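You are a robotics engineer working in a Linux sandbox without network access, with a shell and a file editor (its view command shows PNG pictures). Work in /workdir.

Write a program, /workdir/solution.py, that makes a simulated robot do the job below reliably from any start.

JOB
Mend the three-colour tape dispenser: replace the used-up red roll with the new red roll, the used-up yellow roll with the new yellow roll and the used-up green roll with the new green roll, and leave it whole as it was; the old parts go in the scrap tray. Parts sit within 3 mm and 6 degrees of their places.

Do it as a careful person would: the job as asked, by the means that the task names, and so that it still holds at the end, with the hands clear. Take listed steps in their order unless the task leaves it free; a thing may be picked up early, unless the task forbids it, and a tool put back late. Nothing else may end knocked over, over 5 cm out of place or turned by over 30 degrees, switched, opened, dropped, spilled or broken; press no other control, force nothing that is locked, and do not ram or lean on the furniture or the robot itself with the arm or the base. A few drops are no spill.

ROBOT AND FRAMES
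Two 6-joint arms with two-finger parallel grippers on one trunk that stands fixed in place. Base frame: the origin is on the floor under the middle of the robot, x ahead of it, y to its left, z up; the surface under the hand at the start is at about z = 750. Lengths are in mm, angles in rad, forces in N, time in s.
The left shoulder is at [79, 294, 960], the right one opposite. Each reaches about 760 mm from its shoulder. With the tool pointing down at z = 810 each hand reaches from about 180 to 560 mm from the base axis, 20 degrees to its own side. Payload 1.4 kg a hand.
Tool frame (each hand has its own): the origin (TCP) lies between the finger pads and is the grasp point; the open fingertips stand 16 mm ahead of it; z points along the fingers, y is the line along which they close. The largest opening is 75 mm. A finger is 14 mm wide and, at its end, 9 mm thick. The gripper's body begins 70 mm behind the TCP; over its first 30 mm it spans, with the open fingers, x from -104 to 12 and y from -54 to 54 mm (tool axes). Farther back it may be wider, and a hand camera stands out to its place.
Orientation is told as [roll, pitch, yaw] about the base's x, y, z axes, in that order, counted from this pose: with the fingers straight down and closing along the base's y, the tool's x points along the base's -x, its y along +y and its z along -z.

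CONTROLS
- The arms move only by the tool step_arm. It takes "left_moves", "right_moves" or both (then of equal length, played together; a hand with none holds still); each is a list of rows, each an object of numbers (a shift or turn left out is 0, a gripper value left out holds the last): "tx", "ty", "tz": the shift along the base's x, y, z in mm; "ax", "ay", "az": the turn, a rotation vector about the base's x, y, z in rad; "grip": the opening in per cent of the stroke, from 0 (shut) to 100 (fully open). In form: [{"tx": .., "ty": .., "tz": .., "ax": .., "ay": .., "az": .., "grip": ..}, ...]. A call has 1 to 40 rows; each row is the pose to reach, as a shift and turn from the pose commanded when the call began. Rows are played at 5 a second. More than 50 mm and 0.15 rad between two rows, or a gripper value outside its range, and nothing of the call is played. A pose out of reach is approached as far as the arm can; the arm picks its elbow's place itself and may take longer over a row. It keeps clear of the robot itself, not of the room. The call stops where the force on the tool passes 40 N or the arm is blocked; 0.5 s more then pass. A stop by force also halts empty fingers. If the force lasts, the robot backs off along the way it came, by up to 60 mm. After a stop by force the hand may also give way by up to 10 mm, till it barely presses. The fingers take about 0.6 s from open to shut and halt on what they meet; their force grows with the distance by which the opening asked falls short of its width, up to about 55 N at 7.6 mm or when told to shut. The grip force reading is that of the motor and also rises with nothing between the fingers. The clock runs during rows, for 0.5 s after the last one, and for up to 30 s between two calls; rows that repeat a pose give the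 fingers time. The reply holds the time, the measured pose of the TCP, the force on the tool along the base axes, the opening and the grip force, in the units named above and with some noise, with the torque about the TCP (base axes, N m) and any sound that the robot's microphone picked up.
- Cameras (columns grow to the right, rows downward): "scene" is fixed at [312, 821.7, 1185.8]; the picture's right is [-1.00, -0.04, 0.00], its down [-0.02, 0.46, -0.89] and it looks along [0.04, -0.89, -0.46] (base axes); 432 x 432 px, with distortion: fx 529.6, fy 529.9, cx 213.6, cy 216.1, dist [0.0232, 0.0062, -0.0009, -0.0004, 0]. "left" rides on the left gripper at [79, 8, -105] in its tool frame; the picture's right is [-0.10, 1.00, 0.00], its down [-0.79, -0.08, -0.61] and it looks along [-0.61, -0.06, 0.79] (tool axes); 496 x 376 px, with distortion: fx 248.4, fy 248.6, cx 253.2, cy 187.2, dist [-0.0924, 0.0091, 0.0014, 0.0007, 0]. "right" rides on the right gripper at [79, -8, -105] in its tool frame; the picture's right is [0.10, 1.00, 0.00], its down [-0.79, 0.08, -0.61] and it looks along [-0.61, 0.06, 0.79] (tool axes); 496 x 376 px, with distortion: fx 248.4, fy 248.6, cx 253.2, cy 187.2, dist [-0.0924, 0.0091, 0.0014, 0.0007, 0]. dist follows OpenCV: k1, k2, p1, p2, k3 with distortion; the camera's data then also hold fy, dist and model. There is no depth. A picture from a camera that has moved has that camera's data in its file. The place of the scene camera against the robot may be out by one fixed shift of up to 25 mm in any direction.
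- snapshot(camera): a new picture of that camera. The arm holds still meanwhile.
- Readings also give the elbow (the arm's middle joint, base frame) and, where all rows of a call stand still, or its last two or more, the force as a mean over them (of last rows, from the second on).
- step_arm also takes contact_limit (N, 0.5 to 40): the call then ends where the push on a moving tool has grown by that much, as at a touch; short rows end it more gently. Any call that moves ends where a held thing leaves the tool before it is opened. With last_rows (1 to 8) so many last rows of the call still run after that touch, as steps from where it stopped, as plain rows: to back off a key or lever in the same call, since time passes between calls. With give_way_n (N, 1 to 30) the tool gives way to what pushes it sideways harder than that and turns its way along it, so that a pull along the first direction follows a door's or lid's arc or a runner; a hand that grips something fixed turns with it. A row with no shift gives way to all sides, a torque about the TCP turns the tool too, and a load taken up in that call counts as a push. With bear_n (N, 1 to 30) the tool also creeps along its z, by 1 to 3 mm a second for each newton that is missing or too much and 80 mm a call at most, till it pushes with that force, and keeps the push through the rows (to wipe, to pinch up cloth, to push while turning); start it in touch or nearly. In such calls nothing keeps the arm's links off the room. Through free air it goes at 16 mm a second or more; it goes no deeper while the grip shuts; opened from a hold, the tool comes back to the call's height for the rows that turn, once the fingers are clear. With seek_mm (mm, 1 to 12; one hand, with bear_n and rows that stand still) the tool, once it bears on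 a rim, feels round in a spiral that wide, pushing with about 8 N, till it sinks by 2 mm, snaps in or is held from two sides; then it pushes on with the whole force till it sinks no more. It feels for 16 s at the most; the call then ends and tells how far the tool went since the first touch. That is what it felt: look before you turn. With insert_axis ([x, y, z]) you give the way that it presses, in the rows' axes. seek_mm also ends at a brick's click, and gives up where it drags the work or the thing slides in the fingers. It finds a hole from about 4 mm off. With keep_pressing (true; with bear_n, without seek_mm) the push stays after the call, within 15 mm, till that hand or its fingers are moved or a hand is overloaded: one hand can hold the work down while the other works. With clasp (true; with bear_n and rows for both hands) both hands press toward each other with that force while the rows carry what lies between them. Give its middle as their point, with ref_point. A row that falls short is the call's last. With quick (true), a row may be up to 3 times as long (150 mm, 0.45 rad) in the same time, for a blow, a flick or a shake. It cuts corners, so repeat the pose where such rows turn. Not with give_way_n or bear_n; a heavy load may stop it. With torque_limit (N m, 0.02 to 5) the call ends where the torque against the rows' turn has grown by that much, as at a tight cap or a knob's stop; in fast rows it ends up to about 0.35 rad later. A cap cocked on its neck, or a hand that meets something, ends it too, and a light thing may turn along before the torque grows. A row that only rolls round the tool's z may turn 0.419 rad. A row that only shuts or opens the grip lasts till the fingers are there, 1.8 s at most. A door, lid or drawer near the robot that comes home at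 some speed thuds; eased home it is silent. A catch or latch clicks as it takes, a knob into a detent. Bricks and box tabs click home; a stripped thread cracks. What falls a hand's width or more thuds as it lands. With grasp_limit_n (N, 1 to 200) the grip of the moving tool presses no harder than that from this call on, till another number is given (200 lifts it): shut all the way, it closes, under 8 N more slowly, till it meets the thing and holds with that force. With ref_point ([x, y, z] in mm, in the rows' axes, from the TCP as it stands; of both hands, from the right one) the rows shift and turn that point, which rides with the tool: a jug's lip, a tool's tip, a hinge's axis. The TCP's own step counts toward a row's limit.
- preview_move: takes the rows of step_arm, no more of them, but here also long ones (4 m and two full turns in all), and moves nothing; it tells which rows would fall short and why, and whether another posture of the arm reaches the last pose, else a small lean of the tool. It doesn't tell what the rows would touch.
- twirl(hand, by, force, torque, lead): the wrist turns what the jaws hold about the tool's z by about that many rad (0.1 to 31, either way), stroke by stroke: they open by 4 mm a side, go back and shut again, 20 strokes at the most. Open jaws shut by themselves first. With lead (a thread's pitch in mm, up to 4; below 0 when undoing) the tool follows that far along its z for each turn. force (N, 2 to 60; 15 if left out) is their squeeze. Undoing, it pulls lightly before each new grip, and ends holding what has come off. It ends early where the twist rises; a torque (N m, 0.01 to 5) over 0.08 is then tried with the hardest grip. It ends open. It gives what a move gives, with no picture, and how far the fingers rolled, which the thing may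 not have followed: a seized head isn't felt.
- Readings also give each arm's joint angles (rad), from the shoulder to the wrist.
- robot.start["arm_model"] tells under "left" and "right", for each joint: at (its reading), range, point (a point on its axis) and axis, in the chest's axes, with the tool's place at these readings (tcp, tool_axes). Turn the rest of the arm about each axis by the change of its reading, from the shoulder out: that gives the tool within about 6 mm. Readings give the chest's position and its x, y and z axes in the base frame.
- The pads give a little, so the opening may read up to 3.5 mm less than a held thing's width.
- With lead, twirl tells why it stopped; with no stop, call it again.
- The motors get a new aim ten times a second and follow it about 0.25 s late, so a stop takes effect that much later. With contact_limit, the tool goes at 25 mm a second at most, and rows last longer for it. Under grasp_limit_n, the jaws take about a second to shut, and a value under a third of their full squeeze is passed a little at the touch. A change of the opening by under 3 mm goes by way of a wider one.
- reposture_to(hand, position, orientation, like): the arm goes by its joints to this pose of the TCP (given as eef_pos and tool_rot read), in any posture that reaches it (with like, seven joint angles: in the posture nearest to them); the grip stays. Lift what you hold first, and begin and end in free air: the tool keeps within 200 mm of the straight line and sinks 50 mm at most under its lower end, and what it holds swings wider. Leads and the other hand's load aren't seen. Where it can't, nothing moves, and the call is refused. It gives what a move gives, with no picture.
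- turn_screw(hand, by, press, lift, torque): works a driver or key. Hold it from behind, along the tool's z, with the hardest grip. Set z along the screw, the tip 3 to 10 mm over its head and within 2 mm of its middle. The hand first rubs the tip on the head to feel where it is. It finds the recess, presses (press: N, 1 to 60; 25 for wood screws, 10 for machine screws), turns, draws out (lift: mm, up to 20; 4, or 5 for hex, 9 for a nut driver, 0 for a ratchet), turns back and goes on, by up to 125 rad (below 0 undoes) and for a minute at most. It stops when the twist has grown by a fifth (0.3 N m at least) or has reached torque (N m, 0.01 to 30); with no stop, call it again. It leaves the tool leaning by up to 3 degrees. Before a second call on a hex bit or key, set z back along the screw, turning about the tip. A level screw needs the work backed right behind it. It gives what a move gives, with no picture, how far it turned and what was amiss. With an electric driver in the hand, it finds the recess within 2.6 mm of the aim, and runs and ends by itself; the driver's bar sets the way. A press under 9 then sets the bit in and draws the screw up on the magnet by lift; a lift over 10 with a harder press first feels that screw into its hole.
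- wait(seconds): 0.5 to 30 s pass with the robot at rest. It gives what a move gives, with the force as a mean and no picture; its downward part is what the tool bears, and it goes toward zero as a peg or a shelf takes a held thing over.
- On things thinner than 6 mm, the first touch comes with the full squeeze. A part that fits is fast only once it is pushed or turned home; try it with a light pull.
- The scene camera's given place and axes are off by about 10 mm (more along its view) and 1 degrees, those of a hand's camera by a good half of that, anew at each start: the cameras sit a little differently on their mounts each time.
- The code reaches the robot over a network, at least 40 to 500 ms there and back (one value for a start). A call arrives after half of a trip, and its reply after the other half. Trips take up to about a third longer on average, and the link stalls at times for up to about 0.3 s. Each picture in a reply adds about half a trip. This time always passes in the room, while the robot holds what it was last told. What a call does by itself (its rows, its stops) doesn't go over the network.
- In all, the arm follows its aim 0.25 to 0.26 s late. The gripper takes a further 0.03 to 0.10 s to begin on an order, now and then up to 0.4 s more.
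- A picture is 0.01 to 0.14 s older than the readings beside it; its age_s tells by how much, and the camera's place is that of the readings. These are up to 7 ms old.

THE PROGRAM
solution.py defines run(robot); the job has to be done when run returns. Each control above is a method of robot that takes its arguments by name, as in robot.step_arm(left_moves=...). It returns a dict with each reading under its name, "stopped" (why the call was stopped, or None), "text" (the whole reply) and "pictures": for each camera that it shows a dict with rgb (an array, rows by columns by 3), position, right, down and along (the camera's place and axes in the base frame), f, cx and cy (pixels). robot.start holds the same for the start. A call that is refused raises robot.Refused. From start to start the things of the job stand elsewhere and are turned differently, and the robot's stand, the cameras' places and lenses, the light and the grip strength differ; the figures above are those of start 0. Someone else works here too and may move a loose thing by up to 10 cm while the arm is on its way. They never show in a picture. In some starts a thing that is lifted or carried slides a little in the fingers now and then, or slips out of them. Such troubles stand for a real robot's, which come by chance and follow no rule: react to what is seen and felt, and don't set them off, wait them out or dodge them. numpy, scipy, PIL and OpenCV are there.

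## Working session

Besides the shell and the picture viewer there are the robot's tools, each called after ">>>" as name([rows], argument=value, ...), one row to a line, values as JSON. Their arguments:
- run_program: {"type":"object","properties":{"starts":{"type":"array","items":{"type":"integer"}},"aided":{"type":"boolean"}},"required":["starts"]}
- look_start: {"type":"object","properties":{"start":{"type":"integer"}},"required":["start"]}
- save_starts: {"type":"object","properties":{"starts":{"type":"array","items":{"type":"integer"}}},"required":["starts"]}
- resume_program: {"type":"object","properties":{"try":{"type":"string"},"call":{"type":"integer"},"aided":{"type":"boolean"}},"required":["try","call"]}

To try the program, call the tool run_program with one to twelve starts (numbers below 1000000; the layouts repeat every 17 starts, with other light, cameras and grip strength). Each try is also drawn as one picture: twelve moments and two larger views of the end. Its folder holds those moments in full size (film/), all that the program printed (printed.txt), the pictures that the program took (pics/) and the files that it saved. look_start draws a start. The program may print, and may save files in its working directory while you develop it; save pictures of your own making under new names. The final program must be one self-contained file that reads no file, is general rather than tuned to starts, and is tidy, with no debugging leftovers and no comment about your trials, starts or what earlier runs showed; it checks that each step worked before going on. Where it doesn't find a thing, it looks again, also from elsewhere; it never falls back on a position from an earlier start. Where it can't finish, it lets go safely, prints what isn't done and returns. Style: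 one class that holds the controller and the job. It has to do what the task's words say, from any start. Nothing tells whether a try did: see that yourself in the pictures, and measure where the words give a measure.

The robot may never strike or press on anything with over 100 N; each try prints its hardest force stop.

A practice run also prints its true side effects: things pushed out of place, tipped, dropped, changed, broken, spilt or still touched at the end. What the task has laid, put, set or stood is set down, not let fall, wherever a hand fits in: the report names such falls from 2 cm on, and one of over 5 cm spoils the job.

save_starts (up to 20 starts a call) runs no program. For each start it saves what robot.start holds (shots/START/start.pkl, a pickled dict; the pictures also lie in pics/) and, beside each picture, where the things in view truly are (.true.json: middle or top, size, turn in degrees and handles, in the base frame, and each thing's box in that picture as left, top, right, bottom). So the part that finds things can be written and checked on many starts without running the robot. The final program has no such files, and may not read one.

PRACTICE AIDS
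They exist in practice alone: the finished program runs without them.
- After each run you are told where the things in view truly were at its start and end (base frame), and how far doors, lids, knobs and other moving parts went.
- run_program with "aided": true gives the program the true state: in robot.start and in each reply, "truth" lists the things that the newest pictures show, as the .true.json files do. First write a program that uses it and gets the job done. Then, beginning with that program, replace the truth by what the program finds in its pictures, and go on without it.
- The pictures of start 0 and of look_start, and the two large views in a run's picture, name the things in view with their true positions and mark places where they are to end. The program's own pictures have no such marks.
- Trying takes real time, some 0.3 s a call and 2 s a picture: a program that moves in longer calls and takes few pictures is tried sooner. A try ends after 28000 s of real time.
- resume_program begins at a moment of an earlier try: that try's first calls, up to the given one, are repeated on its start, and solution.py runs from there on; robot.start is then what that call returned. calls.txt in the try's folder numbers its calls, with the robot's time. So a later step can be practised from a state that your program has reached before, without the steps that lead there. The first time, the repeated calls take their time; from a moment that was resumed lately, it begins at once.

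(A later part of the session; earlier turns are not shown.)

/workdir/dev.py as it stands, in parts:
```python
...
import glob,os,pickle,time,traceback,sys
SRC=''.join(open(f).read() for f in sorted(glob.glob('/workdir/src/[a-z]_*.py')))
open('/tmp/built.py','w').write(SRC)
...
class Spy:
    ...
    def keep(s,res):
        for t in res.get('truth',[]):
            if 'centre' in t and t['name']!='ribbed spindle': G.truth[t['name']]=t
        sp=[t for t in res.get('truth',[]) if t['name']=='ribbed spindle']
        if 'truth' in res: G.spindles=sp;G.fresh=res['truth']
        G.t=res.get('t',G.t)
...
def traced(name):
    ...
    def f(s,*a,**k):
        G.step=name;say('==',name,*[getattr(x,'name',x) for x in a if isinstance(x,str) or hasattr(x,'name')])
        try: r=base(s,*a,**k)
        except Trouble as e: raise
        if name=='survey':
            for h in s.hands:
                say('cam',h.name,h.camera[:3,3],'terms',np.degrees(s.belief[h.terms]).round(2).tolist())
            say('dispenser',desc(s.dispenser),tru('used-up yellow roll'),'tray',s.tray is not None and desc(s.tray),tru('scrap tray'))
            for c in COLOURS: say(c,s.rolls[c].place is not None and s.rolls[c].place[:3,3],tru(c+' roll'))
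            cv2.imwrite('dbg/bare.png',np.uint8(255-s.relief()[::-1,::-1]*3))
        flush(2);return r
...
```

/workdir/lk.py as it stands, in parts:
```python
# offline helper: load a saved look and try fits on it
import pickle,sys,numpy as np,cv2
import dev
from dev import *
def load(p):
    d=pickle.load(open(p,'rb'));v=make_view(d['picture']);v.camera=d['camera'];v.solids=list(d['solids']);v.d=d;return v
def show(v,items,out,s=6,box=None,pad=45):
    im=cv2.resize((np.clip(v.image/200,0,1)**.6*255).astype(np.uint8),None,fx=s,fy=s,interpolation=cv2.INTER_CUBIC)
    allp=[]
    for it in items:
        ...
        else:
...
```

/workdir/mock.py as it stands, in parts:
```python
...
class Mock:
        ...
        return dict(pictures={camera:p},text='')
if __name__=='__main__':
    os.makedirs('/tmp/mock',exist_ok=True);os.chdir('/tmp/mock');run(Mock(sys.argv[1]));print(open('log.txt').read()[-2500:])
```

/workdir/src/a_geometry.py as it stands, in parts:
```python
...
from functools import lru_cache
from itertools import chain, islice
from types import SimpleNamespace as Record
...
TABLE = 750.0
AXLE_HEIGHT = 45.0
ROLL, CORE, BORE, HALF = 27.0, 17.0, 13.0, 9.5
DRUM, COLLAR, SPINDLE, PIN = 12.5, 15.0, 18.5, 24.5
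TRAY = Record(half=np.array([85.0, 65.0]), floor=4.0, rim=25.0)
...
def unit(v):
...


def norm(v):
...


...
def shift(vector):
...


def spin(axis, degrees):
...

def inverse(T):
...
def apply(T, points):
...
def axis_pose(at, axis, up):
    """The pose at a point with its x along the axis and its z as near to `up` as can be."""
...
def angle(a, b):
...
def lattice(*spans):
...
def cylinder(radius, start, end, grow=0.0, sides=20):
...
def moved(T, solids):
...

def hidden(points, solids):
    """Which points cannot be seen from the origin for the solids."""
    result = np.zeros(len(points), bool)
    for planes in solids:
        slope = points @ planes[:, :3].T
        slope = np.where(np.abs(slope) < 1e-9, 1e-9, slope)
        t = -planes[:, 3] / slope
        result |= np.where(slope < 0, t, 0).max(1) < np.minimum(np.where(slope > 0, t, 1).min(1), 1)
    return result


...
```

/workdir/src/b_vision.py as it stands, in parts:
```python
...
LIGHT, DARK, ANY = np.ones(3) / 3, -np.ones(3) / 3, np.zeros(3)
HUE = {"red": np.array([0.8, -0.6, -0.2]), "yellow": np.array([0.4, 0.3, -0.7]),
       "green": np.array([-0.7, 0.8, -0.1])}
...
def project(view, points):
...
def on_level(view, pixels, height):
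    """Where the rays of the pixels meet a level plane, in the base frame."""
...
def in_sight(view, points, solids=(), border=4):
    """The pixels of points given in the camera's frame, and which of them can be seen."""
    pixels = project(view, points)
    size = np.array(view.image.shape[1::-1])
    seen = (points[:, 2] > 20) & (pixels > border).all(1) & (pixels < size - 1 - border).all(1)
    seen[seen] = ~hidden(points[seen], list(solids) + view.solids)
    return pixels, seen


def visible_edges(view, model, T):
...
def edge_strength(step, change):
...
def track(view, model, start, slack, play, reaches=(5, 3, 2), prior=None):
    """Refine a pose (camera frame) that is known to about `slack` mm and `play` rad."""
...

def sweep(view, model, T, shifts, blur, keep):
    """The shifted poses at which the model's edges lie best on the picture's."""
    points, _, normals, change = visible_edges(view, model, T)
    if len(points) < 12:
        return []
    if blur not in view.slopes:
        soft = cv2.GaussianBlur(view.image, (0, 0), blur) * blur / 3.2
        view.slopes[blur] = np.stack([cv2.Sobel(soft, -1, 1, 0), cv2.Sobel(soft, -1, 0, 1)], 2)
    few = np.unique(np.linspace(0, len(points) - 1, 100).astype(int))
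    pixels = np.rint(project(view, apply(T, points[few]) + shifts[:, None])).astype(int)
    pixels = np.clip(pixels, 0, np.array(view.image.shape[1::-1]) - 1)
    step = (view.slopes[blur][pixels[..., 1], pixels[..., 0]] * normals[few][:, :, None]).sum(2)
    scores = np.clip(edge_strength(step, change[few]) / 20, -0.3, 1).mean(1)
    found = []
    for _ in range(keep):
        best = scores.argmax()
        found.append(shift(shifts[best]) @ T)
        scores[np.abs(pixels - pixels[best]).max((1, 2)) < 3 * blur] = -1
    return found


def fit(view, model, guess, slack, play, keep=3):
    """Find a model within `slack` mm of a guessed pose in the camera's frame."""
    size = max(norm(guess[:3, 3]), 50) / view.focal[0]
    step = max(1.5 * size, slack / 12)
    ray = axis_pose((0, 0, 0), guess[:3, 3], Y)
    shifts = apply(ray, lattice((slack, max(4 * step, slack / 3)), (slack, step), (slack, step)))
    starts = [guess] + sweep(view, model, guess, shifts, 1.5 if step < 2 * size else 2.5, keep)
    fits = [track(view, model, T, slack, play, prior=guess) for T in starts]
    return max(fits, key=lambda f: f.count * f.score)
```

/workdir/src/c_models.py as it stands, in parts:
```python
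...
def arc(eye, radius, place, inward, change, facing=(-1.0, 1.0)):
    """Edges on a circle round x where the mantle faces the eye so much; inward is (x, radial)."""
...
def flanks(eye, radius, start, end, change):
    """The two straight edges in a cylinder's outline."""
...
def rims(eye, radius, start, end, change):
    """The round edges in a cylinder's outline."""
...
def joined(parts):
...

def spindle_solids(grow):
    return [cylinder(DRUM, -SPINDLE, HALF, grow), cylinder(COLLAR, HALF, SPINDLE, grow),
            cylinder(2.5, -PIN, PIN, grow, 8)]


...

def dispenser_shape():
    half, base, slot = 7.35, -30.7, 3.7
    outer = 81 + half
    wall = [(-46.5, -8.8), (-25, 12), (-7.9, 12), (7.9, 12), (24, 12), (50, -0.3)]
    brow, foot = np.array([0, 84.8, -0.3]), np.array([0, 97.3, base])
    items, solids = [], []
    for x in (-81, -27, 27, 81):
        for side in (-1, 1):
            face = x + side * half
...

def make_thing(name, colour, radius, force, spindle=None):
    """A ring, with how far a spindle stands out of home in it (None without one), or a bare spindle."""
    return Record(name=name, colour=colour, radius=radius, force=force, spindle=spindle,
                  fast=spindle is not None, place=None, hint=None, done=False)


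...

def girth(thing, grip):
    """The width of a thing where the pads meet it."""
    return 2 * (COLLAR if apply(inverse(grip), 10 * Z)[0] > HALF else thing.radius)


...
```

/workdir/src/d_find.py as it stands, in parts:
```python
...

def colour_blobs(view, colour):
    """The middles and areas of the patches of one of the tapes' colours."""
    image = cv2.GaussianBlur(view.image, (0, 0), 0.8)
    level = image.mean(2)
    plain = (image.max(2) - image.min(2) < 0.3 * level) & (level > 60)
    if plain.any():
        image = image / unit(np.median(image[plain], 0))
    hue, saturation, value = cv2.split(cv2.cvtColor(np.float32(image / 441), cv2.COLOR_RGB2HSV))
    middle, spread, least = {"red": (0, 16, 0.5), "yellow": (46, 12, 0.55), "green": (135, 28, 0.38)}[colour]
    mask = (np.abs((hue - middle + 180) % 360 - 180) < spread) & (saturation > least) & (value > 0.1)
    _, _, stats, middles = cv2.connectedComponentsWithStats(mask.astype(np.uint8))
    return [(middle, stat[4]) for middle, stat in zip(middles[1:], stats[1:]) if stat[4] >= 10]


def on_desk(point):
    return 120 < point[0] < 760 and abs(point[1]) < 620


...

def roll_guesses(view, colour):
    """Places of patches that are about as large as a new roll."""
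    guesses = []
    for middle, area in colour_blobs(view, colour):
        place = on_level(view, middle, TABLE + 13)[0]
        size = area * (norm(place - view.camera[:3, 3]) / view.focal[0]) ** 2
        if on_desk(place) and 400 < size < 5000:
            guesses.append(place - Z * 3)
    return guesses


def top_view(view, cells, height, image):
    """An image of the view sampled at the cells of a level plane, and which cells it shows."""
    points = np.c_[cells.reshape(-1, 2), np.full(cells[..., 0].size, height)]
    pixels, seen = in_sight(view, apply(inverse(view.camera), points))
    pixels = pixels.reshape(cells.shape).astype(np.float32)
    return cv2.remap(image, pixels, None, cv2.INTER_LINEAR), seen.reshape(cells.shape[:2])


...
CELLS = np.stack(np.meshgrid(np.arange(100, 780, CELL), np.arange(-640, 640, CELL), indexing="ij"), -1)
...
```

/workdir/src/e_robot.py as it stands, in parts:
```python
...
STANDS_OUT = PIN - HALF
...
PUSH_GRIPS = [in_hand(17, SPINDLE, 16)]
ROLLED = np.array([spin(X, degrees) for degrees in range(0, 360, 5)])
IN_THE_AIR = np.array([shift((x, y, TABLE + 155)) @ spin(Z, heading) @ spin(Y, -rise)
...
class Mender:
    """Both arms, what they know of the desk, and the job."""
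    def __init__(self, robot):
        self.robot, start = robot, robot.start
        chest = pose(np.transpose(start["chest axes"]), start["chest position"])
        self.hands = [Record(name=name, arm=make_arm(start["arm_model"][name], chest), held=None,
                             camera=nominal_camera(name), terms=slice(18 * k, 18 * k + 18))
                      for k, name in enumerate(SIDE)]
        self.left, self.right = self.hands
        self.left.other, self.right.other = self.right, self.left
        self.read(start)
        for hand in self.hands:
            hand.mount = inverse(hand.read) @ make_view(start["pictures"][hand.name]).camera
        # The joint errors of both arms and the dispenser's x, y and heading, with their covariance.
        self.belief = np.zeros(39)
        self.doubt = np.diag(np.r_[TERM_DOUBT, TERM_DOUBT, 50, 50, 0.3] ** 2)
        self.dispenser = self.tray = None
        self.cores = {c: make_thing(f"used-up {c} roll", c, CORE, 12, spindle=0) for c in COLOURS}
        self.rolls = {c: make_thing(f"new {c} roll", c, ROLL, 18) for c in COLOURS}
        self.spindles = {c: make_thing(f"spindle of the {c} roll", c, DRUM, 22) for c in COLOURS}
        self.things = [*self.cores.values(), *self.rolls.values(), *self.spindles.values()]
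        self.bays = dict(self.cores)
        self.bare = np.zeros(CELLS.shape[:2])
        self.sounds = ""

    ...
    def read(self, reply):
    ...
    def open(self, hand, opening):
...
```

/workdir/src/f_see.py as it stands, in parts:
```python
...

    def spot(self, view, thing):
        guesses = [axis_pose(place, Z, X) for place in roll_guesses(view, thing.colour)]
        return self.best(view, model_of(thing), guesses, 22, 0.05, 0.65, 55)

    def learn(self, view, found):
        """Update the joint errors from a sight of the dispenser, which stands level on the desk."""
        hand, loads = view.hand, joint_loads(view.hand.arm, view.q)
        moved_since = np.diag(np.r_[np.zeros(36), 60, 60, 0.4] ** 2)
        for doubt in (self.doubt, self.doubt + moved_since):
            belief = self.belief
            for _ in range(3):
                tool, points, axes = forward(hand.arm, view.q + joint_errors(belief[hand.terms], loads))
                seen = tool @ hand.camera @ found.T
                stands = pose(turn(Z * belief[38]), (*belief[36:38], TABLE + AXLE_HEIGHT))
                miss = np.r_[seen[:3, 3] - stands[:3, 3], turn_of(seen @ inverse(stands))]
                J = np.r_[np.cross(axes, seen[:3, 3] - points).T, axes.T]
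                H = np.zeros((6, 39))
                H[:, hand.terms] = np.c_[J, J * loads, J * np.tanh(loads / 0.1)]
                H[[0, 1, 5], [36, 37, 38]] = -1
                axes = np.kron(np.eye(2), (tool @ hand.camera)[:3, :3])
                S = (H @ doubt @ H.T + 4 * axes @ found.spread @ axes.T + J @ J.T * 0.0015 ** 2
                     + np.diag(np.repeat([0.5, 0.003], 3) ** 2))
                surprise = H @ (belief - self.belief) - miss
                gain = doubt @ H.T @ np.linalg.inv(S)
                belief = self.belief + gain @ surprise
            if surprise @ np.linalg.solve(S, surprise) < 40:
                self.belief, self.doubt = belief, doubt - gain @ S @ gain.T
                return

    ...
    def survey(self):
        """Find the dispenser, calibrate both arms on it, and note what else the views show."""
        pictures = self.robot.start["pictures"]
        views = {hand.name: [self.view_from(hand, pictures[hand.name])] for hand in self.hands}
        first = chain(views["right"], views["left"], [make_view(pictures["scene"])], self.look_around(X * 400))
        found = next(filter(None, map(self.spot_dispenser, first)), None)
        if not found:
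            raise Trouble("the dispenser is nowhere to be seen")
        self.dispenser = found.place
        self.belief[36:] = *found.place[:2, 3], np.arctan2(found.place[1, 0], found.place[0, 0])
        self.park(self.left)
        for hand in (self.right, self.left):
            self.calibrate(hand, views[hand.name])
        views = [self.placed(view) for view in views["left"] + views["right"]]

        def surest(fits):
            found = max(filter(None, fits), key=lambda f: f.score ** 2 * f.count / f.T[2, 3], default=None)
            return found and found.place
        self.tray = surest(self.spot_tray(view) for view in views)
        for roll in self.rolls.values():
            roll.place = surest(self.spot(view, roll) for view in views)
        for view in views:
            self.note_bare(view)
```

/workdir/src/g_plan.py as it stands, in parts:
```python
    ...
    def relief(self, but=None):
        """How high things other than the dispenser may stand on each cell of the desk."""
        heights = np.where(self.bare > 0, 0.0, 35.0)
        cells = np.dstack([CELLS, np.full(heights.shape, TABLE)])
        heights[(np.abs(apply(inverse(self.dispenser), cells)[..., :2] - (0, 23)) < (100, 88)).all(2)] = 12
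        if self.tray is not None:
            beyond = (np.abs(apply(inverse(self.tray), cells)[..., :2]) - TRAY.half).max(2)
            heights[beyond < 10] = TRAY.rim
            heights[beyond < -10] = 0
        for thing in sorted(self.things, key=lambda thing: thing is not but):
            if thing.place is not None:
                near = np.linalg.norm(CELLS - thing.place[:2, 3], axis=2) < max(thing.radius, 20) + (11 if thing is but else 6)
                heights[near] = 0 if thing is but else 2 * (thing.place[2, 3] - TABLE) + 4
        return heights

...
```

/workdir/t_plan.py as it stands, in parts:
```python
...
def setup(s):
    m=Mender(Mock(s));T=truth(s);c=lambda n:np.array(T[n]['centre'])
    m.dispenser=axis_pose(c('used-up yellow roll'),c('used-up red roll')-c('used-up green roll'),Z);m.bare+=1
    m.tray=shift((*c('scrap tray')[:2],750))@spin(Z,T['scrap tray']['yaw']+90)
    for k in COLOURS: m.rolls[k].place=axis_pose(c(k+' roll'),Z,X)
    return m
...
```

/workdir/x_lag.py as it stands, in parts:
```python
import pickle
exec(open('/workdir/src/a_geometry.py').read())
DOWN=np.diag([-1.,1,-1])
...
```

```bash
cd /workdir; grep -h "DROP\|VIEW\|CASE\|NATURAL" runs/017_start{4,8,13}/log.txt | cut -c1-220; python3 - <<'E'
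import sys;sys.path.insert(0,'/workdir')
from lk import *
fs=[f'runs/017_start4/dbg/{n}.pkl' for n in '108_r 110_r 112_r 166_r 168_r 172_r 190_l 192_l 194_l'.split()]+[f'runs/017_start8/dbg/{n}.pkl' for n in '166_r 168_r 170_r'.split()]+[f'runs/017_start13/dbg/{n}.pkl' for n in '121_l 123_l 125_l'.split()]
ims=[np.ascontiguousarray(load(f).d['picture']['rgb'][:260,:,::-1]) for f in fs]
for i,f in zip(ims,fs): cv2.putText(i,f[9:],(5,15),0,.45,(0,255,255))
cv2.imwrite('/tmp/m.png',np.vstack([np.hstack(ims[k:k+3]) for k in range(0,15,3)]))
E
```

```text
[24 t57] CASE B3
[105 t205] DROP red roll [400.8  55.5 914.5] -> ([385.0, 31.0, 805.0], 5) [([387.0, 31.0, 820.0], 170)]
[108 t212] VIEW 108 [('ribbed sp', [387.0, 31.0, 820.0], 170), ('red roll', [385.0, 31.0, 805.0], 5)]
[110 t215] VIEW 110 [('ribbed sp', [387.0, 31.0, 820.0], 170), ('red roll', [385.0, 31.0, 805.0], 5)]
[112 t218] VIEW 112 [('ribbed sp', [387.0, 31.0, 820.0], 170), ('red roll', [385.0, 31.0, 805.0], 5)]
[114 t222] VIEW 114 [('ribbed sp', [387.0, 31.0, 820.0], 170), ('red roll', [385.0, 31.0, 805.0], 5)]
[116 t228] CASE B2
[163 t299] DROP spindle [326.1 156.7 911.2] -> None [([387.0, 31.0, 820.0], 170), ([372.0, 169.0, 764.0], 96)]
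[166 t305] VIEW 166 [('ribbed sp', [387.0, 31.0, 820.0], 170), ('ribbed sp', [372.0, 169.0, 764.0], 96)]
[168 t307] VIEW 168 [('ribbed sp', [387.0, 31.0, 820.0], 170), ('ribbed sp', [372.0, 169.0, 764.0], 96)]
[170 t310] VIEW 170 [('ribbed sp', [387.0, 31.0, 820.0], 170), ('ribbed sp', [372.0, 169.0, 764.0], 96)]
[172 t313] VIEW 172 [('ribbed sp', [387.0, 31.0, 820.0], 170), ('ribbed sp', [372.0, 169.0, 764.0], 96)]
[173 t318] CASE B1
[186 t337] DROP used-up green roll [475.7  -9.2 861.7] -> ([459.0, -21.0, 781.0], 90) [([387.0, 31.0, 820.0], 170), ([372.0, 169.0, 764.0], 96), ([459.0, -21.0, 781.0], 90)]
[190 t348] VIEW 190 [('ribbed sp', [387.0, 31.0, 820.0], 170), ('ribbed sp', [372.0, 169.0, 764.0], 96), ('ribbed sp', [459.0, -21.0, 781.0], 90), ('used-up g', [459.0, -21.0, 781.0], 90)]
[192 t351] VIEW 192 [('ribbed sp', [387.0, 31.0, 820.0], 170), ('ribbed sp', [372.0, 169.0, 764.0], 96), ('ribbed sp', [459.0, -21.0, 781.0], 90), ('used-up g', [459.0, -21.0, 781.0], 90)]
[194 t356] VIEW 194 [('ribbed sp', [387.0, 31.0, 820.0], 170), ('ribbed sp', [372.0, 169.0, 764.0], 96), ('ribbed sp', [459.0, -21.0, 781.0], 90), ('used-up g', [459.0, -21.0, 781.0], 90)]
[27 t68] CASE C3
[82 t195] NATURAL a place is out of the left arm's reach
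[82 t195] CASE C2
[129 t275] DROP spindle [316.6 225.5 847.7] -> None [([324.0, 367.0, 769.0], 180), ([330.0, 216.0, 783.0], 163)]
[130 t278] CASE C1
[163 t335] DROP used-up green roll [424.5 162.  925.9] -> ([320.0, 97.0, 767.0], 90) [([324.0, 367.0, 769.0], 180), ([330.0, 216.0, 783.0], 163), ([320.0, 97.0, 767.0], 90)]
[166 t343] VIEW 166 [('ribbed sp', [324.0, 367.0, 769.0], 180), ('ribbed sp', [330.0, 216.0, 783.0], 163), ('ribbed sp', [320.0, 97.0, 767.0], 90), ('used-up g', [320.0, 97.0, 767.0], 90)]
[168 t348] VIEW 168 [('ribbed sp', [324.0, 367.0, 769.0], 180), ('ribbed sp', [330.0, 216.0, 783.0], 163), ('ribbed sp', [320.0, 97.0, 767.0], 90), ('used-up g', [320.0, 97.0, 767.0], 90)]
[170 t352] VIEW 170 [('ribbed sp', [324.0, 367.0, 769.0], 180), ('ribbed sp', [330.0, 216.0, 783.0], 163), ('ribbed sp', [320.0, 97.0, 767.0], 90), ('used-up g', [320.0, 97.0, 767.0], 90)]
[25 t61] CASE B3
[75 t182] NATURAL a thing is not where it was
[75 t182] CASE B2
[103 t233] NATURAL a thing is not where it was
[103 t233] CASE B1
[117 t256] DROP used-up green roll [360.  -57.8 857.6] -> ([391.0, -90.0, 781.0], 90) [([274.0, 243.0, 770.0], 86), ([336.0, 331.0, 947.0], 174), ([391.0, -90.0, 781.0], 90)]
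[121 t267] VIEW 121 [('ribbed sp', [274.0, 243.0, 770.0], 86), ('ribbed sp', [338.0, -76.0, 904.0], 139), ('ribbed sp', [391.0, -90.0, 781.0], 90), ('used-up g', [391.0, -90.0, 781.0], 90)]
[123 t271] VIEW 123 [('ribbed sp', [274.0, 243.0, 770.0], 86), ('ribbed sp', [400.0, -8.0, 875.0], 167), ('ribbed sp', [391.0, -90.0, 781.0], 90), ('used-up g', [391.0, -90.0, 781.0], 90)]
[125 t276] VIEW 125 [('ribbed sp', [274.0, 243.0, 770.0], 86), ('ribbed sp', [296.0, -87.0, 877.0], 165), ('ribbed sp', [391.0, -90.0, 781.0], 90), ('used-up g', [391.0, -90.0, 781.0], 90)]
```

View /tmp/m.png

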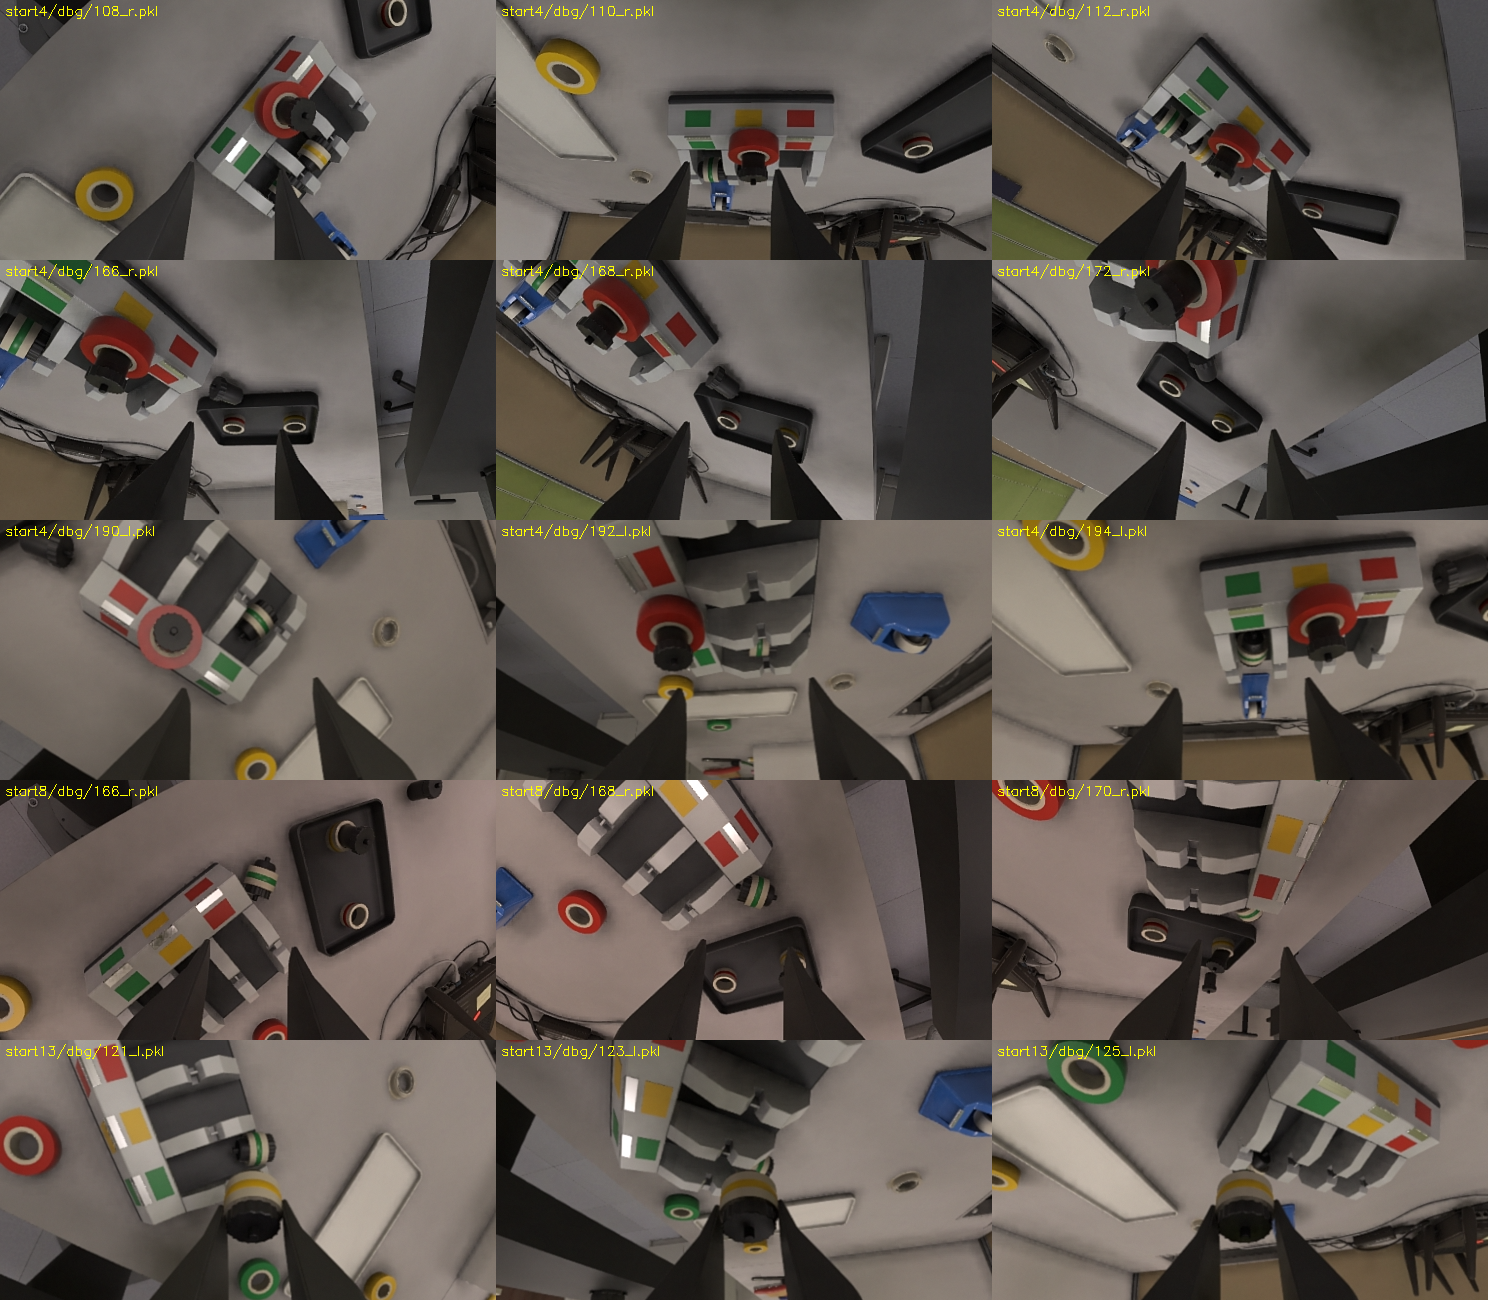

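```bash
cd /workdir; cat > sub.py <<'E'
def sub(p,a,b):
    p='/workdir/'+p;s=open(p).read();assert a in s,(p,a);open(p,'w').write(s.replace(a,b,1))
def between(p,a,b,new):
    p='/workdir/'+p;s=open(p).read();i=s.index(a);j=s.index(b,i) if b else len(s);open(p,'w').write(s[:i]+new+s[j:])
E
python3 - <<'E'
from sub import *
between('src/a_geometry.py','def hidden(','# -----','''def entry(points, planes):
    """At which share of its way from the origin each point's ray enters a solid; infinite if never."""
    slope = points @ planes[:, :3].T
    slope = np.where(np.abs(slope) < 1e-9, 1e-9, slope)
    shares = -planes[:, 3] / slope
    enters = np.where(slope < 0, shares, 0).max(1)
    return np.where(enters < np.where(slope > 0, shares, np.inf).min(1), enters, np.inf)


''')
sub('src/b_vision.py',"    seen[seen] = ~hidden(points[seen], list(solids) + view.solids)\n","    for planes in [*solids, *view.solids]:\n        seen[seen] = entry(points[seen], planes) >= 1\n")
between('src/b_vision.py','def sweep(','def fit(','''def sweep(view, model, T, slack, keep):
    """The poses within `slack` mm at which the model's edges lie best on the picture's, with scores."""
    points, _, normals, change = visible_edges(view, model, T)
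    if len(points) < 12:
        return []
    size = max(norm(T[:3, 3]), 50) / view.focal[0]
    step = max(1.5 * size, slack / 12)
    shifts = lattice((slack, max(4 * step, slack / 3)), (slack, step), (slack, step))
    shifts = apply(axis_pose((0, 0, 0), T[:3, 3], Y), shifts)
    blur = 1.5 if step < 2 * size else 2.5
    if blur not in view.slopes:
        soft = cv2.GaussianBlur(view.image, (0, 0), blur) * blur / 3.2
        view.slopes[blur] = np.stack([cv2.Sobel(soft, -1, 1, 0), cv2.Sobel(soft, -1, 0, 1)], 2)
    few = np.unique(np.linspace(0, len(points) - 1, 100).astype(int))
    pixels = np.rint(project(view, apply(T, points[few]) + shifts[:, None])).astype(int)
    pixels = np.clip(pixels, 0, np.array(view.image.shape[1::-1]) - 1)
    slopes = (view.slopes[blur][pixels[..., 1], pixels[..., 0]] * normals[few][:, :, None]).sum(2)
    scores = np.clip(edge_strength(slopes, change[few]) / 20, -0.3, 1).sum(1) / (len(few) + 20)
    found = []
    for _ in range(keep):
        best = scores.argmax()
        found.append(Record(T=shift(shifts[best]) @ T, score=scores[best]))
        scores[np.abs(pixels - pixels[best]).max((1, 2)) < 3 * blur] = -1
    return found


''')
between('src/b_vision.py','    size = max(norm(guess[:3, 3]), 50)','    fits = [track','    starts = [guess] + [start.T for start in sweep(view, model, guess, slack, keep)]\n')

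between('src/c_models.py','def spindle_solids','def dispenser_shape','''def parts_of(radius, spindle):
    """A new roll, a used-up core or a bare spindle as cylinders: radius, start, end and material.
    `spindle` tells how far a spindle stands out of its home in a ring; it is None without one."""
    parts = {ROLL: [(ROLL, -HALF, HALF, "tape"), (CORE, -HALF - 0.1, HALF + 0.1, "card")],
             CORE: [(CORE, -HALF, HALF, "card"), (CORE + 0.1, -3.2, 3.2, "tape")], DRUM: []}[radius]
    if spindle is None:
        return parts + [(BORE, -HALF - 0.2, HALF + 0.2, "air")]
    return parts + [(r, start + spindle, end + spindle, "black")
                    for r, start, end in ((DRUM, -NOSE, HALF), (COLLAR, HALF, SPINDLE), (2.5, -PIN, PIN))]


def round_model(colour, radius, spindle):
    """The edges of what `parts_of` describes."""
    hue, parts = HUE[colour], parts_of(radius, spindle)
    solids = [cylinder(r, start, end, -0.4) for r, start, end, _ in parts[:1] + parts[1 + (radius > DRUM):]]

    def model(eye):
        face, outline, edges = np.sign(eye[0]) * HALF, hue if radius == ROLL else ANY, []
        if radius > DRUM:
            edges += rims(eye, radius, -HALF, HALF, outline) + [flanks(eye, radius, -HALF, HALF, outline)]
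        if radius == ROLL:
            edges.append(arc(eye, CORE, face, (0, 1), hue * 0.5 + DARK * 0.7))
        if radius == CORE:
            edges += [arc(eye, CORE, side * 3.2, (-side, 0), hue + DARK * 0.36, (0.12, 1)) for side in (-1, 1)]
        if spindle is None:
            edges.append(arc(eye, BORE, face, (0, 1), LIGHT))
        else:
            drum, collar = ((*part[:3], DARK) for part in parts[-3:-1])
            edges += [rims(eye, *drum)[0], flanks(eye, *drum), flanks(eye, *collar), rims(eye, *collar)[1]]
            if spindle:
                edges.append(rims(eye, *collar)[0])
        return joined(edges), solids
    return model


''')
between('src/c_models.py','def make_thing','def girth','''def make_thing(name, colour, radius, force, spindle):
    """`fast` tells whether a spindle has snapped into it; `hint`, where to look if its place is lost."""
    return Record(name=name, colour=colour, radius=radius, force=force, spindle=spindle,
                  fast=spindle is not None, place=None, hint=None, missed=0, done=False)


def model_of(thing):
    return round_model(thing.colour, thing.radius, thing.spindle)


def solids_of(thing):
    return [cylinder(r, start, end, 1) for r, start, end, _ in parts_of(thing.radius, thing.spindle)]


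def resting_height(parts, axis):
    """How far a round thing's middle is above its lowest point."""
    return max(r * np.hypot(*axis[:2]) - min(start * axis[2], end * axis[2]) for r, start, end, _ in parts)


''')
sub('src/a_geometry.py',"DRUM, COLLAR, SPINDLE, PIN = 12.5, 15.0, 18.5, 24.5","DRUM, COLLAR, NOSE, SPINDLE, PIN = 12.5, 15.0, 15.5, 18.5, 24.5")
sub('src/e_robot.py',"c, CORE, 12, spindle=0)","c, CORE, 12, 0)")
sub('src/e_robot.py',"c, ROLL, 18)","c, ROLL, 18, None)")
sub('src/e_robot.py',"c, DRUM, 22)","c, DRUM, 22, 0)")

between('src/d_find.py','def colour_blobs','def on_desk','''def tape_mask(view, colour):
    """Which pixels have one of the tapes' colours."""
    image = cv2.GaussianBlur(view.image, (0, 0), 0.8)
    level = image.mean(2)
    plain = (image.max(2) - image.min(2) < 0.3 * level) & (level > 60)
    if plain.any():
        image = image / unit(np.median(image[plain], 0))
    hue, saturation, value = cv2.split(cv2.cvtColor(np.float32(image / 441), cv2.COLOR_RGB2HSV))
    middle, spread, least = {"red": (0, 16, 0.5), "yellow": (46, 12, 0.55), "green": (135, 28, 0.38)}[colour]
    return (np.abs((hue - middle + 180) % 360 - 180) < spread) & (saturation > least) & (value > 0.1)


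def colour_blobs(view, colour):
    """The middles and areas of the patches of one of the tapes' colours."""
    _, _, stats, middles = cv2.connectedComponentsWithStats(np.uint8(tape_mask(view, colour)))
    return [(middle, stat[4]) for middle, stat in zip(middles[1:], stats[1:]) if stat[4] >= 10]


''')
between('src/d_find.py','def roll_guesses','def top_view','''def patches(view, thing):
    """Places, just above the desk, of patches that have the colour and about the size of a thing."""
    if thing.radius == DRUM:
        grey, seen = top_view(view, CELLS, TABLE + DRUM, np.log(view.image.mean(2) + 15))
        grey = np.where(seen, grey, np.log(135))
        contrast = cv2.GaussianBlur(grey, (0, 0), 6) - cv2.GaussianBlur(grey, (0, 0), 2)
        peaks = (contrast == cv2.dilate(contrast, np.ones((7, 7)))) & (contrast > 0.15) & seen
        return [np.r_[cell, TABLE + DRUM] for cell in CELLS[peaks] if on_desk(cell)]
    places, (least, most) = [], (300, 5500) if thing.radius == ROLL else (25, 500)
    for middle, area in colour_blobs(view, thing.colour):
        place = on_level(view, middle, TABLE + DRUM)[0]
        if on_desk(place) and least < area * (norm(place - view.camera[:3, 3]) / view.focal[0]) ** 2 < most:
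            places.append(place)
    return places


def paint_match(view, masks, parts, T):
    """The share of a round thing's visible surface that looks like the material it should be."""
    rays = T[:3, 3] + lattice((42, 2), (42, 2), (0, 1))
    shares = np.array([entry(rays, planes) for planes in moved(T, [cylinder(*part[:3]) for part in parts])])
    hit = np.isfinite(shares.min(0))
    pixels, seen = in_sight(view, rays[hit] * shares.min(0)[hit, None])
    columns, rows = np.rint(pixels[seen]).astype(int).T
    agrees = np.array([masks[part[3]] for part in parts])[shares.argmin(0)[hit][seen], rows, columns]
    return agrees.sum() / (len(agrees) + 5)


def paint_masks(view, colour):
    tape, grey = tape_mask(view, colour), view.image.mean(2)
    return {"tape": cv2.dilate(np.uint8(tape), np.ones((3, 3))) > 0, "card": ~tape & (grey > 50),
            "black": ~tape & (grey < 70), "air": ~tape}


''')
between('src/f_see.py','    def spot(self, view, thing):','    def learn','''    def spot(self, view, thing, axes=ALL_AXES, near=None):
        """Find a thing however it has come to rest, with its spindle at home, pushed out or lost."""
        states = [thing.spindle] if thing.spindle is None or thing.radius == DRUM else [0, STANDS_OUT, None]
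        eye, back, starts = view.camera[:3, 3], inverse(view.camera), []
        places = sorted(patches(view, thing), key=lambda place: norm(place - (eye if near is None else near)))
        for place in places[:4]:
            for spindle in states:
                parts, model = parts_of(thing.radius, spindle), round_model(thing.colour, thing.radius, spindle)
                for axis, floor in product(axes, (TABLE, TABLE + 14, TABLE + AXLE_HEIGHT)):
                    height = floor + resting_height(parts, axis)
                    at = eye + (place - eye) * (height - eye[2]) / (place[2] - eye[2])
                    if (floor == TABLE or self.on_dispenser(at)) and (spindle is not None or axis[2] >= 0):
                        starts += [(start.score, start.T, spindle, model)
                                   for start in sweep(view, model, back @ axis_pose(at, axis, X + Y / 3), 10, 1)]
        masks, fits = paint_masks(view, thing.colour), []
        for spindle in states:
            for _, T, _, model in sorted((s for s in starts if s[2] == spindle), key=lambda s: -s[0])[:8]:
                found = track(view, model, T, 10, 0.25 if len(axes) > 1 else 0.05)
                found.paint = paint_match(view, masks, parts_of(thing.radius, spindle), found.T)
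                found.place, found.spindle = view.camera @ found.T, spindle
                fits.append(found)
        self.fits = fits
        return max((f for f in fits if f.score > 0.5 and f.count > 35 and f.paint > 0.75),
                   key=lambda f: f.score * f.count * f.paint ** 4, default=None)

    def on_dispenser(self, points, border=0):
        return (np.abs(apply(inverse(self.dispenser), points)[..., :2] - (0, 23)) < np.add((89, 77), border)).all(-1)

''')
sub('src/f_see.py',"surest(self.spot(view, roll) for view in views)","surest(self.spot(view, roll, [Z]) for view in views)")
sub('src/g_plan.py',"heights[(np.abs(apply(inverse(self.dispenser), cells)[..., :2] - (0, 23)) < (100, 88)).all(2)] = 12","heights[self.on_dispenser(cells, 11)] = 12")
sub('src/a_geometry.py',"from itertools import chain, islice","from itertools import chain, islice, product")
sub('src/e_robot.py',"ROLLED = ","ALL_AXES = [apply(spin(Z, heading) @ spin(Y, tilt), Z)\n            for tilt, count in ((0, 1), (30, 8), (58, 12), (89.9, 16), (122, 12), (153, 8))\n            for heading in np.arange(count) * 360 / count]\nROLLED = ")
E
cat > t_spot.py <<'E'
import sys;sys.path.insert(0,'/workdir')
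from mock import *
from lk import load,show
m=Mender(Mock(0))
def case(f,thing,truthname,k=None):
    v=load(f'/workdir/runs/{f}.pkl');m.dispenser=v.d['dispenser'];t=time.time()
    tr=[x for x in v.truth if x['name']==truthname] if hasattr(v,'truth') else [x for x in v.d['truth'] if x['name']==truthname]
    if k is not None: tr=sorted(tr,key=lambda x:norm(np.array(x['centre'])-k))
    c=np.array(tr[0]['centre']) if tr else None
    r=m.spot(v,thing,near=None if c is None else c+(25,-20,0))
    b=r or max(m.fits,key=lambda f:f.score*f.count*f.paint**4,default=None)
    print(f,thing.name,'truth',c,tr and tr[0].get('tilt'),'|','FOUND' if r else 'none',b and f'{b.place[:3,3]} tilt {angle(b.place[:3,0],Z):.0f} sp {b.spindle} {b.score:.2f}/{b.count} paint {b.paint:.2f}',f'{time.time()-t:.1f}s',len(patches(v,thing)))
    im=np.zeros((300,300,3),np.uint8)
    if b and hasattr(b,'pixels'):
        i=show(v,[b],None,s=3,pad=50)[:300,:300];im[:i.shape[0],:i.shape[1]]=i
    cv2.putText(im,f[4:]+('+' if r else '-'),(3,14),0,.45,(255,255,0));return im
if __name__=='__main__':
    roll=m.rolls['red'];roll.spindle=0;ims=[]
    for n in '108_r 110_r 112_r 166_r 172_r 190_l 192_l'.split(): ims.append(case('017_start4/dbg/'+n,roll,'red roll'))
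    for n in '166_r 168_r 170_r 172_r 190_l'.split(): ims.append(case('017_start4/dbg/'+n,m.spindles['red'],'ribbed spindle',(372,169,764)))
    for n in ['017_start4/dbg/'+n for n in '190_l 192_l 194_l'.split()]+['017_start8/dbg/'+n for n in '166_r 168_r 170_r'.split()]+['017_start13/dbg/121_l']: ims.append(case(n,m.cores['green'],'used-up green roll'))
    for n in '166_r 168_r'.split(): ims.append(case('017_start8/dbg/'+n,m.cores['red'],'used-up red roll'));ims.append(case('017_start8/dbg/'+n,m.cores['yellow'],'used-up yellow roll'))
    ims.append(case('017_start8/dbg/168_r',roll,'red roll'))
    ims+=[ims[0]*0]*(-len(ims)%6)
    cv2.imwrite('/tmp/m.png',np.vstack([np.hstack(ims[k:k+6]) for k in range(0,len(ims),6)])[...,::-1])
E
python3 t_spot.py
```

```text
017_start4/dbg/108_r new red roll truth [385.  31. 805.] 5 | FOUND [389.7  40.7 804.1] tilt 4 sp 15.0 0.64/113 paint 0.95 23.6s 2
017_start4/dbg/110_r new red roll truth [385.  31. 805.] 5 | FOUND [393.8  40.7 804.2] tilt 5 sp 15.0 0.87/171 paint 0.97 13.4s 2
017_start4/dbg/112_r new red roll truth [385.  31. 805.] 5 | FOUND [393.4  42.2 804. ] tilt 5 sp 15.0 0.85/167 paint 0.96 12.1s 2
017_start4/dbg/166_r new red roll truth [385.  31. 805.] 5 | FOUND [392.5  40.6 804.9] tilt 5 sp 15.0 0.82/160 paint 0.95 21.6s 2
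017_start4/dbg/172_r new red roll truth [385.  31. 805.] 5 | none [392.4  59.7 785.5] tilt 17 sp None 0.48/66 paint 0.79 47.9s 2
017_start4/dbg/190_l new red roll truth [385.  31. 805.] 5 | none [392.4 106.1 767.6] tilt 86 sp 15.0 0.33/64 paint 0.62 21.6s 1
017_start4/dbg/192_l new red roll truth [385.  31. 805.] 5 | FOUND [388.7  36.1 802.4] tilt 9 sp 15.0 0.81/152 paint 0.97 68.3s 2
017_start4/dbg/166_r spindle of the red roll truth [372. 169. 764.] 96 | none [361.2 159.4 765.9] tilt 123 sp 0 0.57/42 paint 0.70 8.5s 37
017_start4/dbg/168_r spindle of the red roll truth [372. 169. 764.] 96 | FOUND [350.3 157.  777.2] tilt 121 sp 0 0.65/45 paint 0.89 6.5s 35
017_start4/dbg/170_r spindle of the red roll truth [372. 169. 764.] 96 | FOUND [391.2  57.5 809.7] tilt 157 sp 0 0.51/38 paint 0.90 19.4s 25
017_start4/dbg/172_r spindle of the red roll truth [372. 169. 764.] 96 | FOUND [400.2 194.1 759.7] tilt 90 sp 0 0.53/40 paint 0.94 17.7s 30
017_start4/dbg/190_l spindle of the red roll truth [372. 169. 764.] 96 | FOUND [415.5  88.  807.5] tilt 85 sp 0 0.55/41 paint 0.87 10.8s 21
017_start4/dbg/190_l used-up green roll truth [459. -21. 781.] 90 | FOUND [469.9 -13.2 765.1] tilt 88 sp 0 0.66/107 paint 0.91 46.5s 3
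017_start4/dbg/192_l used-up green roll truth [459. -21. 781.] 90 | none [476.2 -49.6 771.8] tilt 92 sp 15.0 0.47/81 paint 0.67 29.0s 2
017_start4/dbg/194_l used-up green roll truth [459. -21. 781.] 90 | FOUND [422.7 -20.  777.8] tilt 50 sp 15.0 0.53/93 paint 0.87 23.4s 1
017_start8/dbg/166_r used-up green roll truth [320.  97. 767.] 90 | FOUND [310.5 105.7 761.7] tilt 92 sp 0 0.87/135 paint 0.96 19.9s 2
017_start8/dbg/168_r used-up green roll truth [320.  97. 767.] 90 | FOUND [313.1 107.  763.3] tilt 93 sp 0 0.87/136 paint 0.94 6.2s 1
017_start8/dbg/170_r used-up green roll truth [320.  97. 767.] 90 | none None 0.1s 0
017_start13/dbg/121_l used-up green roll truth [391. -90. 781.] 90 | FOUND [394.  -84.4 768.9] tilt 90 sp 0 0.79/123 paint 0.94 15.4s 1
017_start8/dbg/166_r used-up red roll truth [430. 199. 763.] 180 | FOUND [412.8 207.8 765.9] tilt 21 sp None 0.74/120 paint 0.86 19.4s 2
017_start8/dbg/166_r used-up yellow roll truth [327. 216. 763.] 180 | FOUND [294.9 -22.  758.6] tilt 91 sp None 0.60/97 paint 0.81 17.6s 2
017_start8/dbg/168_r used-up red roll truth [430. 199. 763.] 180 | FOUND [417.1 209.4 765.2] tilt 14 sp None 0.79/125 paint 0.91 18.5s 2
017_start8/dbg/168_r used-up yellow roll truth [327. 216. 763.] 180 | none [300.  -19.2 767.8] tilt 80 sp None 0.84/27 paint 0.75 13.7s 1
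017_start8/dbg/168_r new red roll truth [524.  12. 759.] 0 | FOUND [522.2  24.8 755.2] tilt 1 sp None 0.99/195 paint 0.98 33.5s 3
```

View /tmp/m.png

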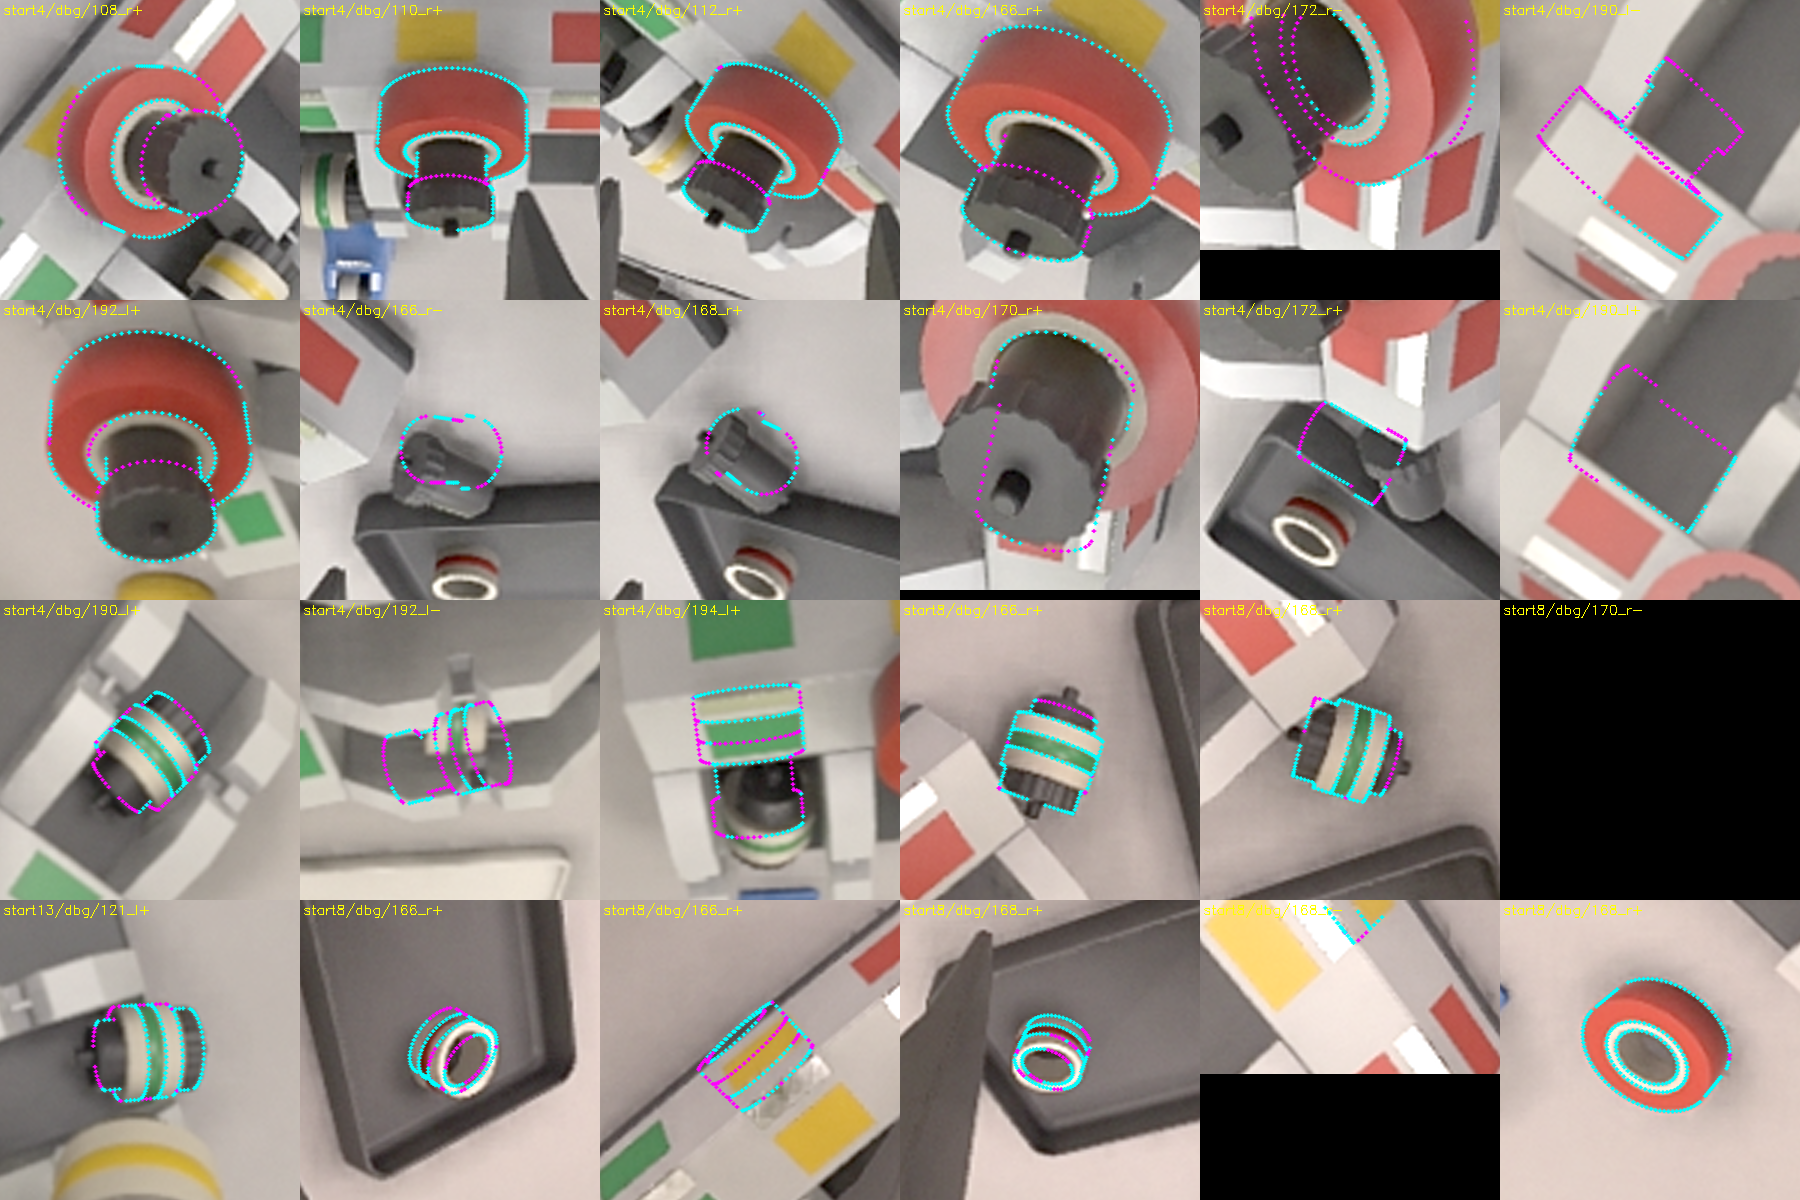

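```bash
cd /workdir; cat > /tmp/p.py <<'E'
import sys;sys.path.insert(0,'/workdir')
from t_spot import *
import cProfile,pstats
roll=m.rolls['red'];roll.spindle=0
cProfile.run("case('017_start4/dbg/110_r',roll,'red roll')",'/tmp/prof');pstats.Stats('/tmp/prof').sort_stats('tottime').print_stats(12)
E
python3 /tmp/p.py | cut -c1-150
```

```text
017_start4/dbg/110_r new red roll truth [385.  31. 805.] 5 | FOUND [393.8  40.7 804.2] tilt 5 sp 15.0 0.87/171 paint 0.97 19.0s 2
Mon Dec 21 17:32:16 2026    /tmp/prof

         1913595 function calls (1913589 primitive calls) in 19.093 seconds

   Ordered by: internal time
   List reduced from 289 to 12 due to restriction <12>

   ncalls  tottime  percall  cumtime  percall filename:lineno(function)
    96518    5.976    0.000    5.976    0.000 {method 'reduce' of 'numpy.ufunc' objects}
      505    2.598    0.005   16.366    0.032 /tmp/built.py:313(sweep)
     3988    1.933    0.000    2.144    0.001 /tmp/built.py:224(project)
    10520    1.002    0.000    1.576    0.000 /tmp/built.py:121(entry)
    62084    0.521    0.000    1.484    0.000 /tmp/built.py:30(unit)
     4006    0.505    0.000    2.028    0.001 /tmp/built.py:359(arc)
      577    0.413    0.001    1.640    0.003 /tmp/built.py:262(edge_strength)
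     1425    0.280    0.000    1.820    0.001 /tmp/built.py:348(lines)
```

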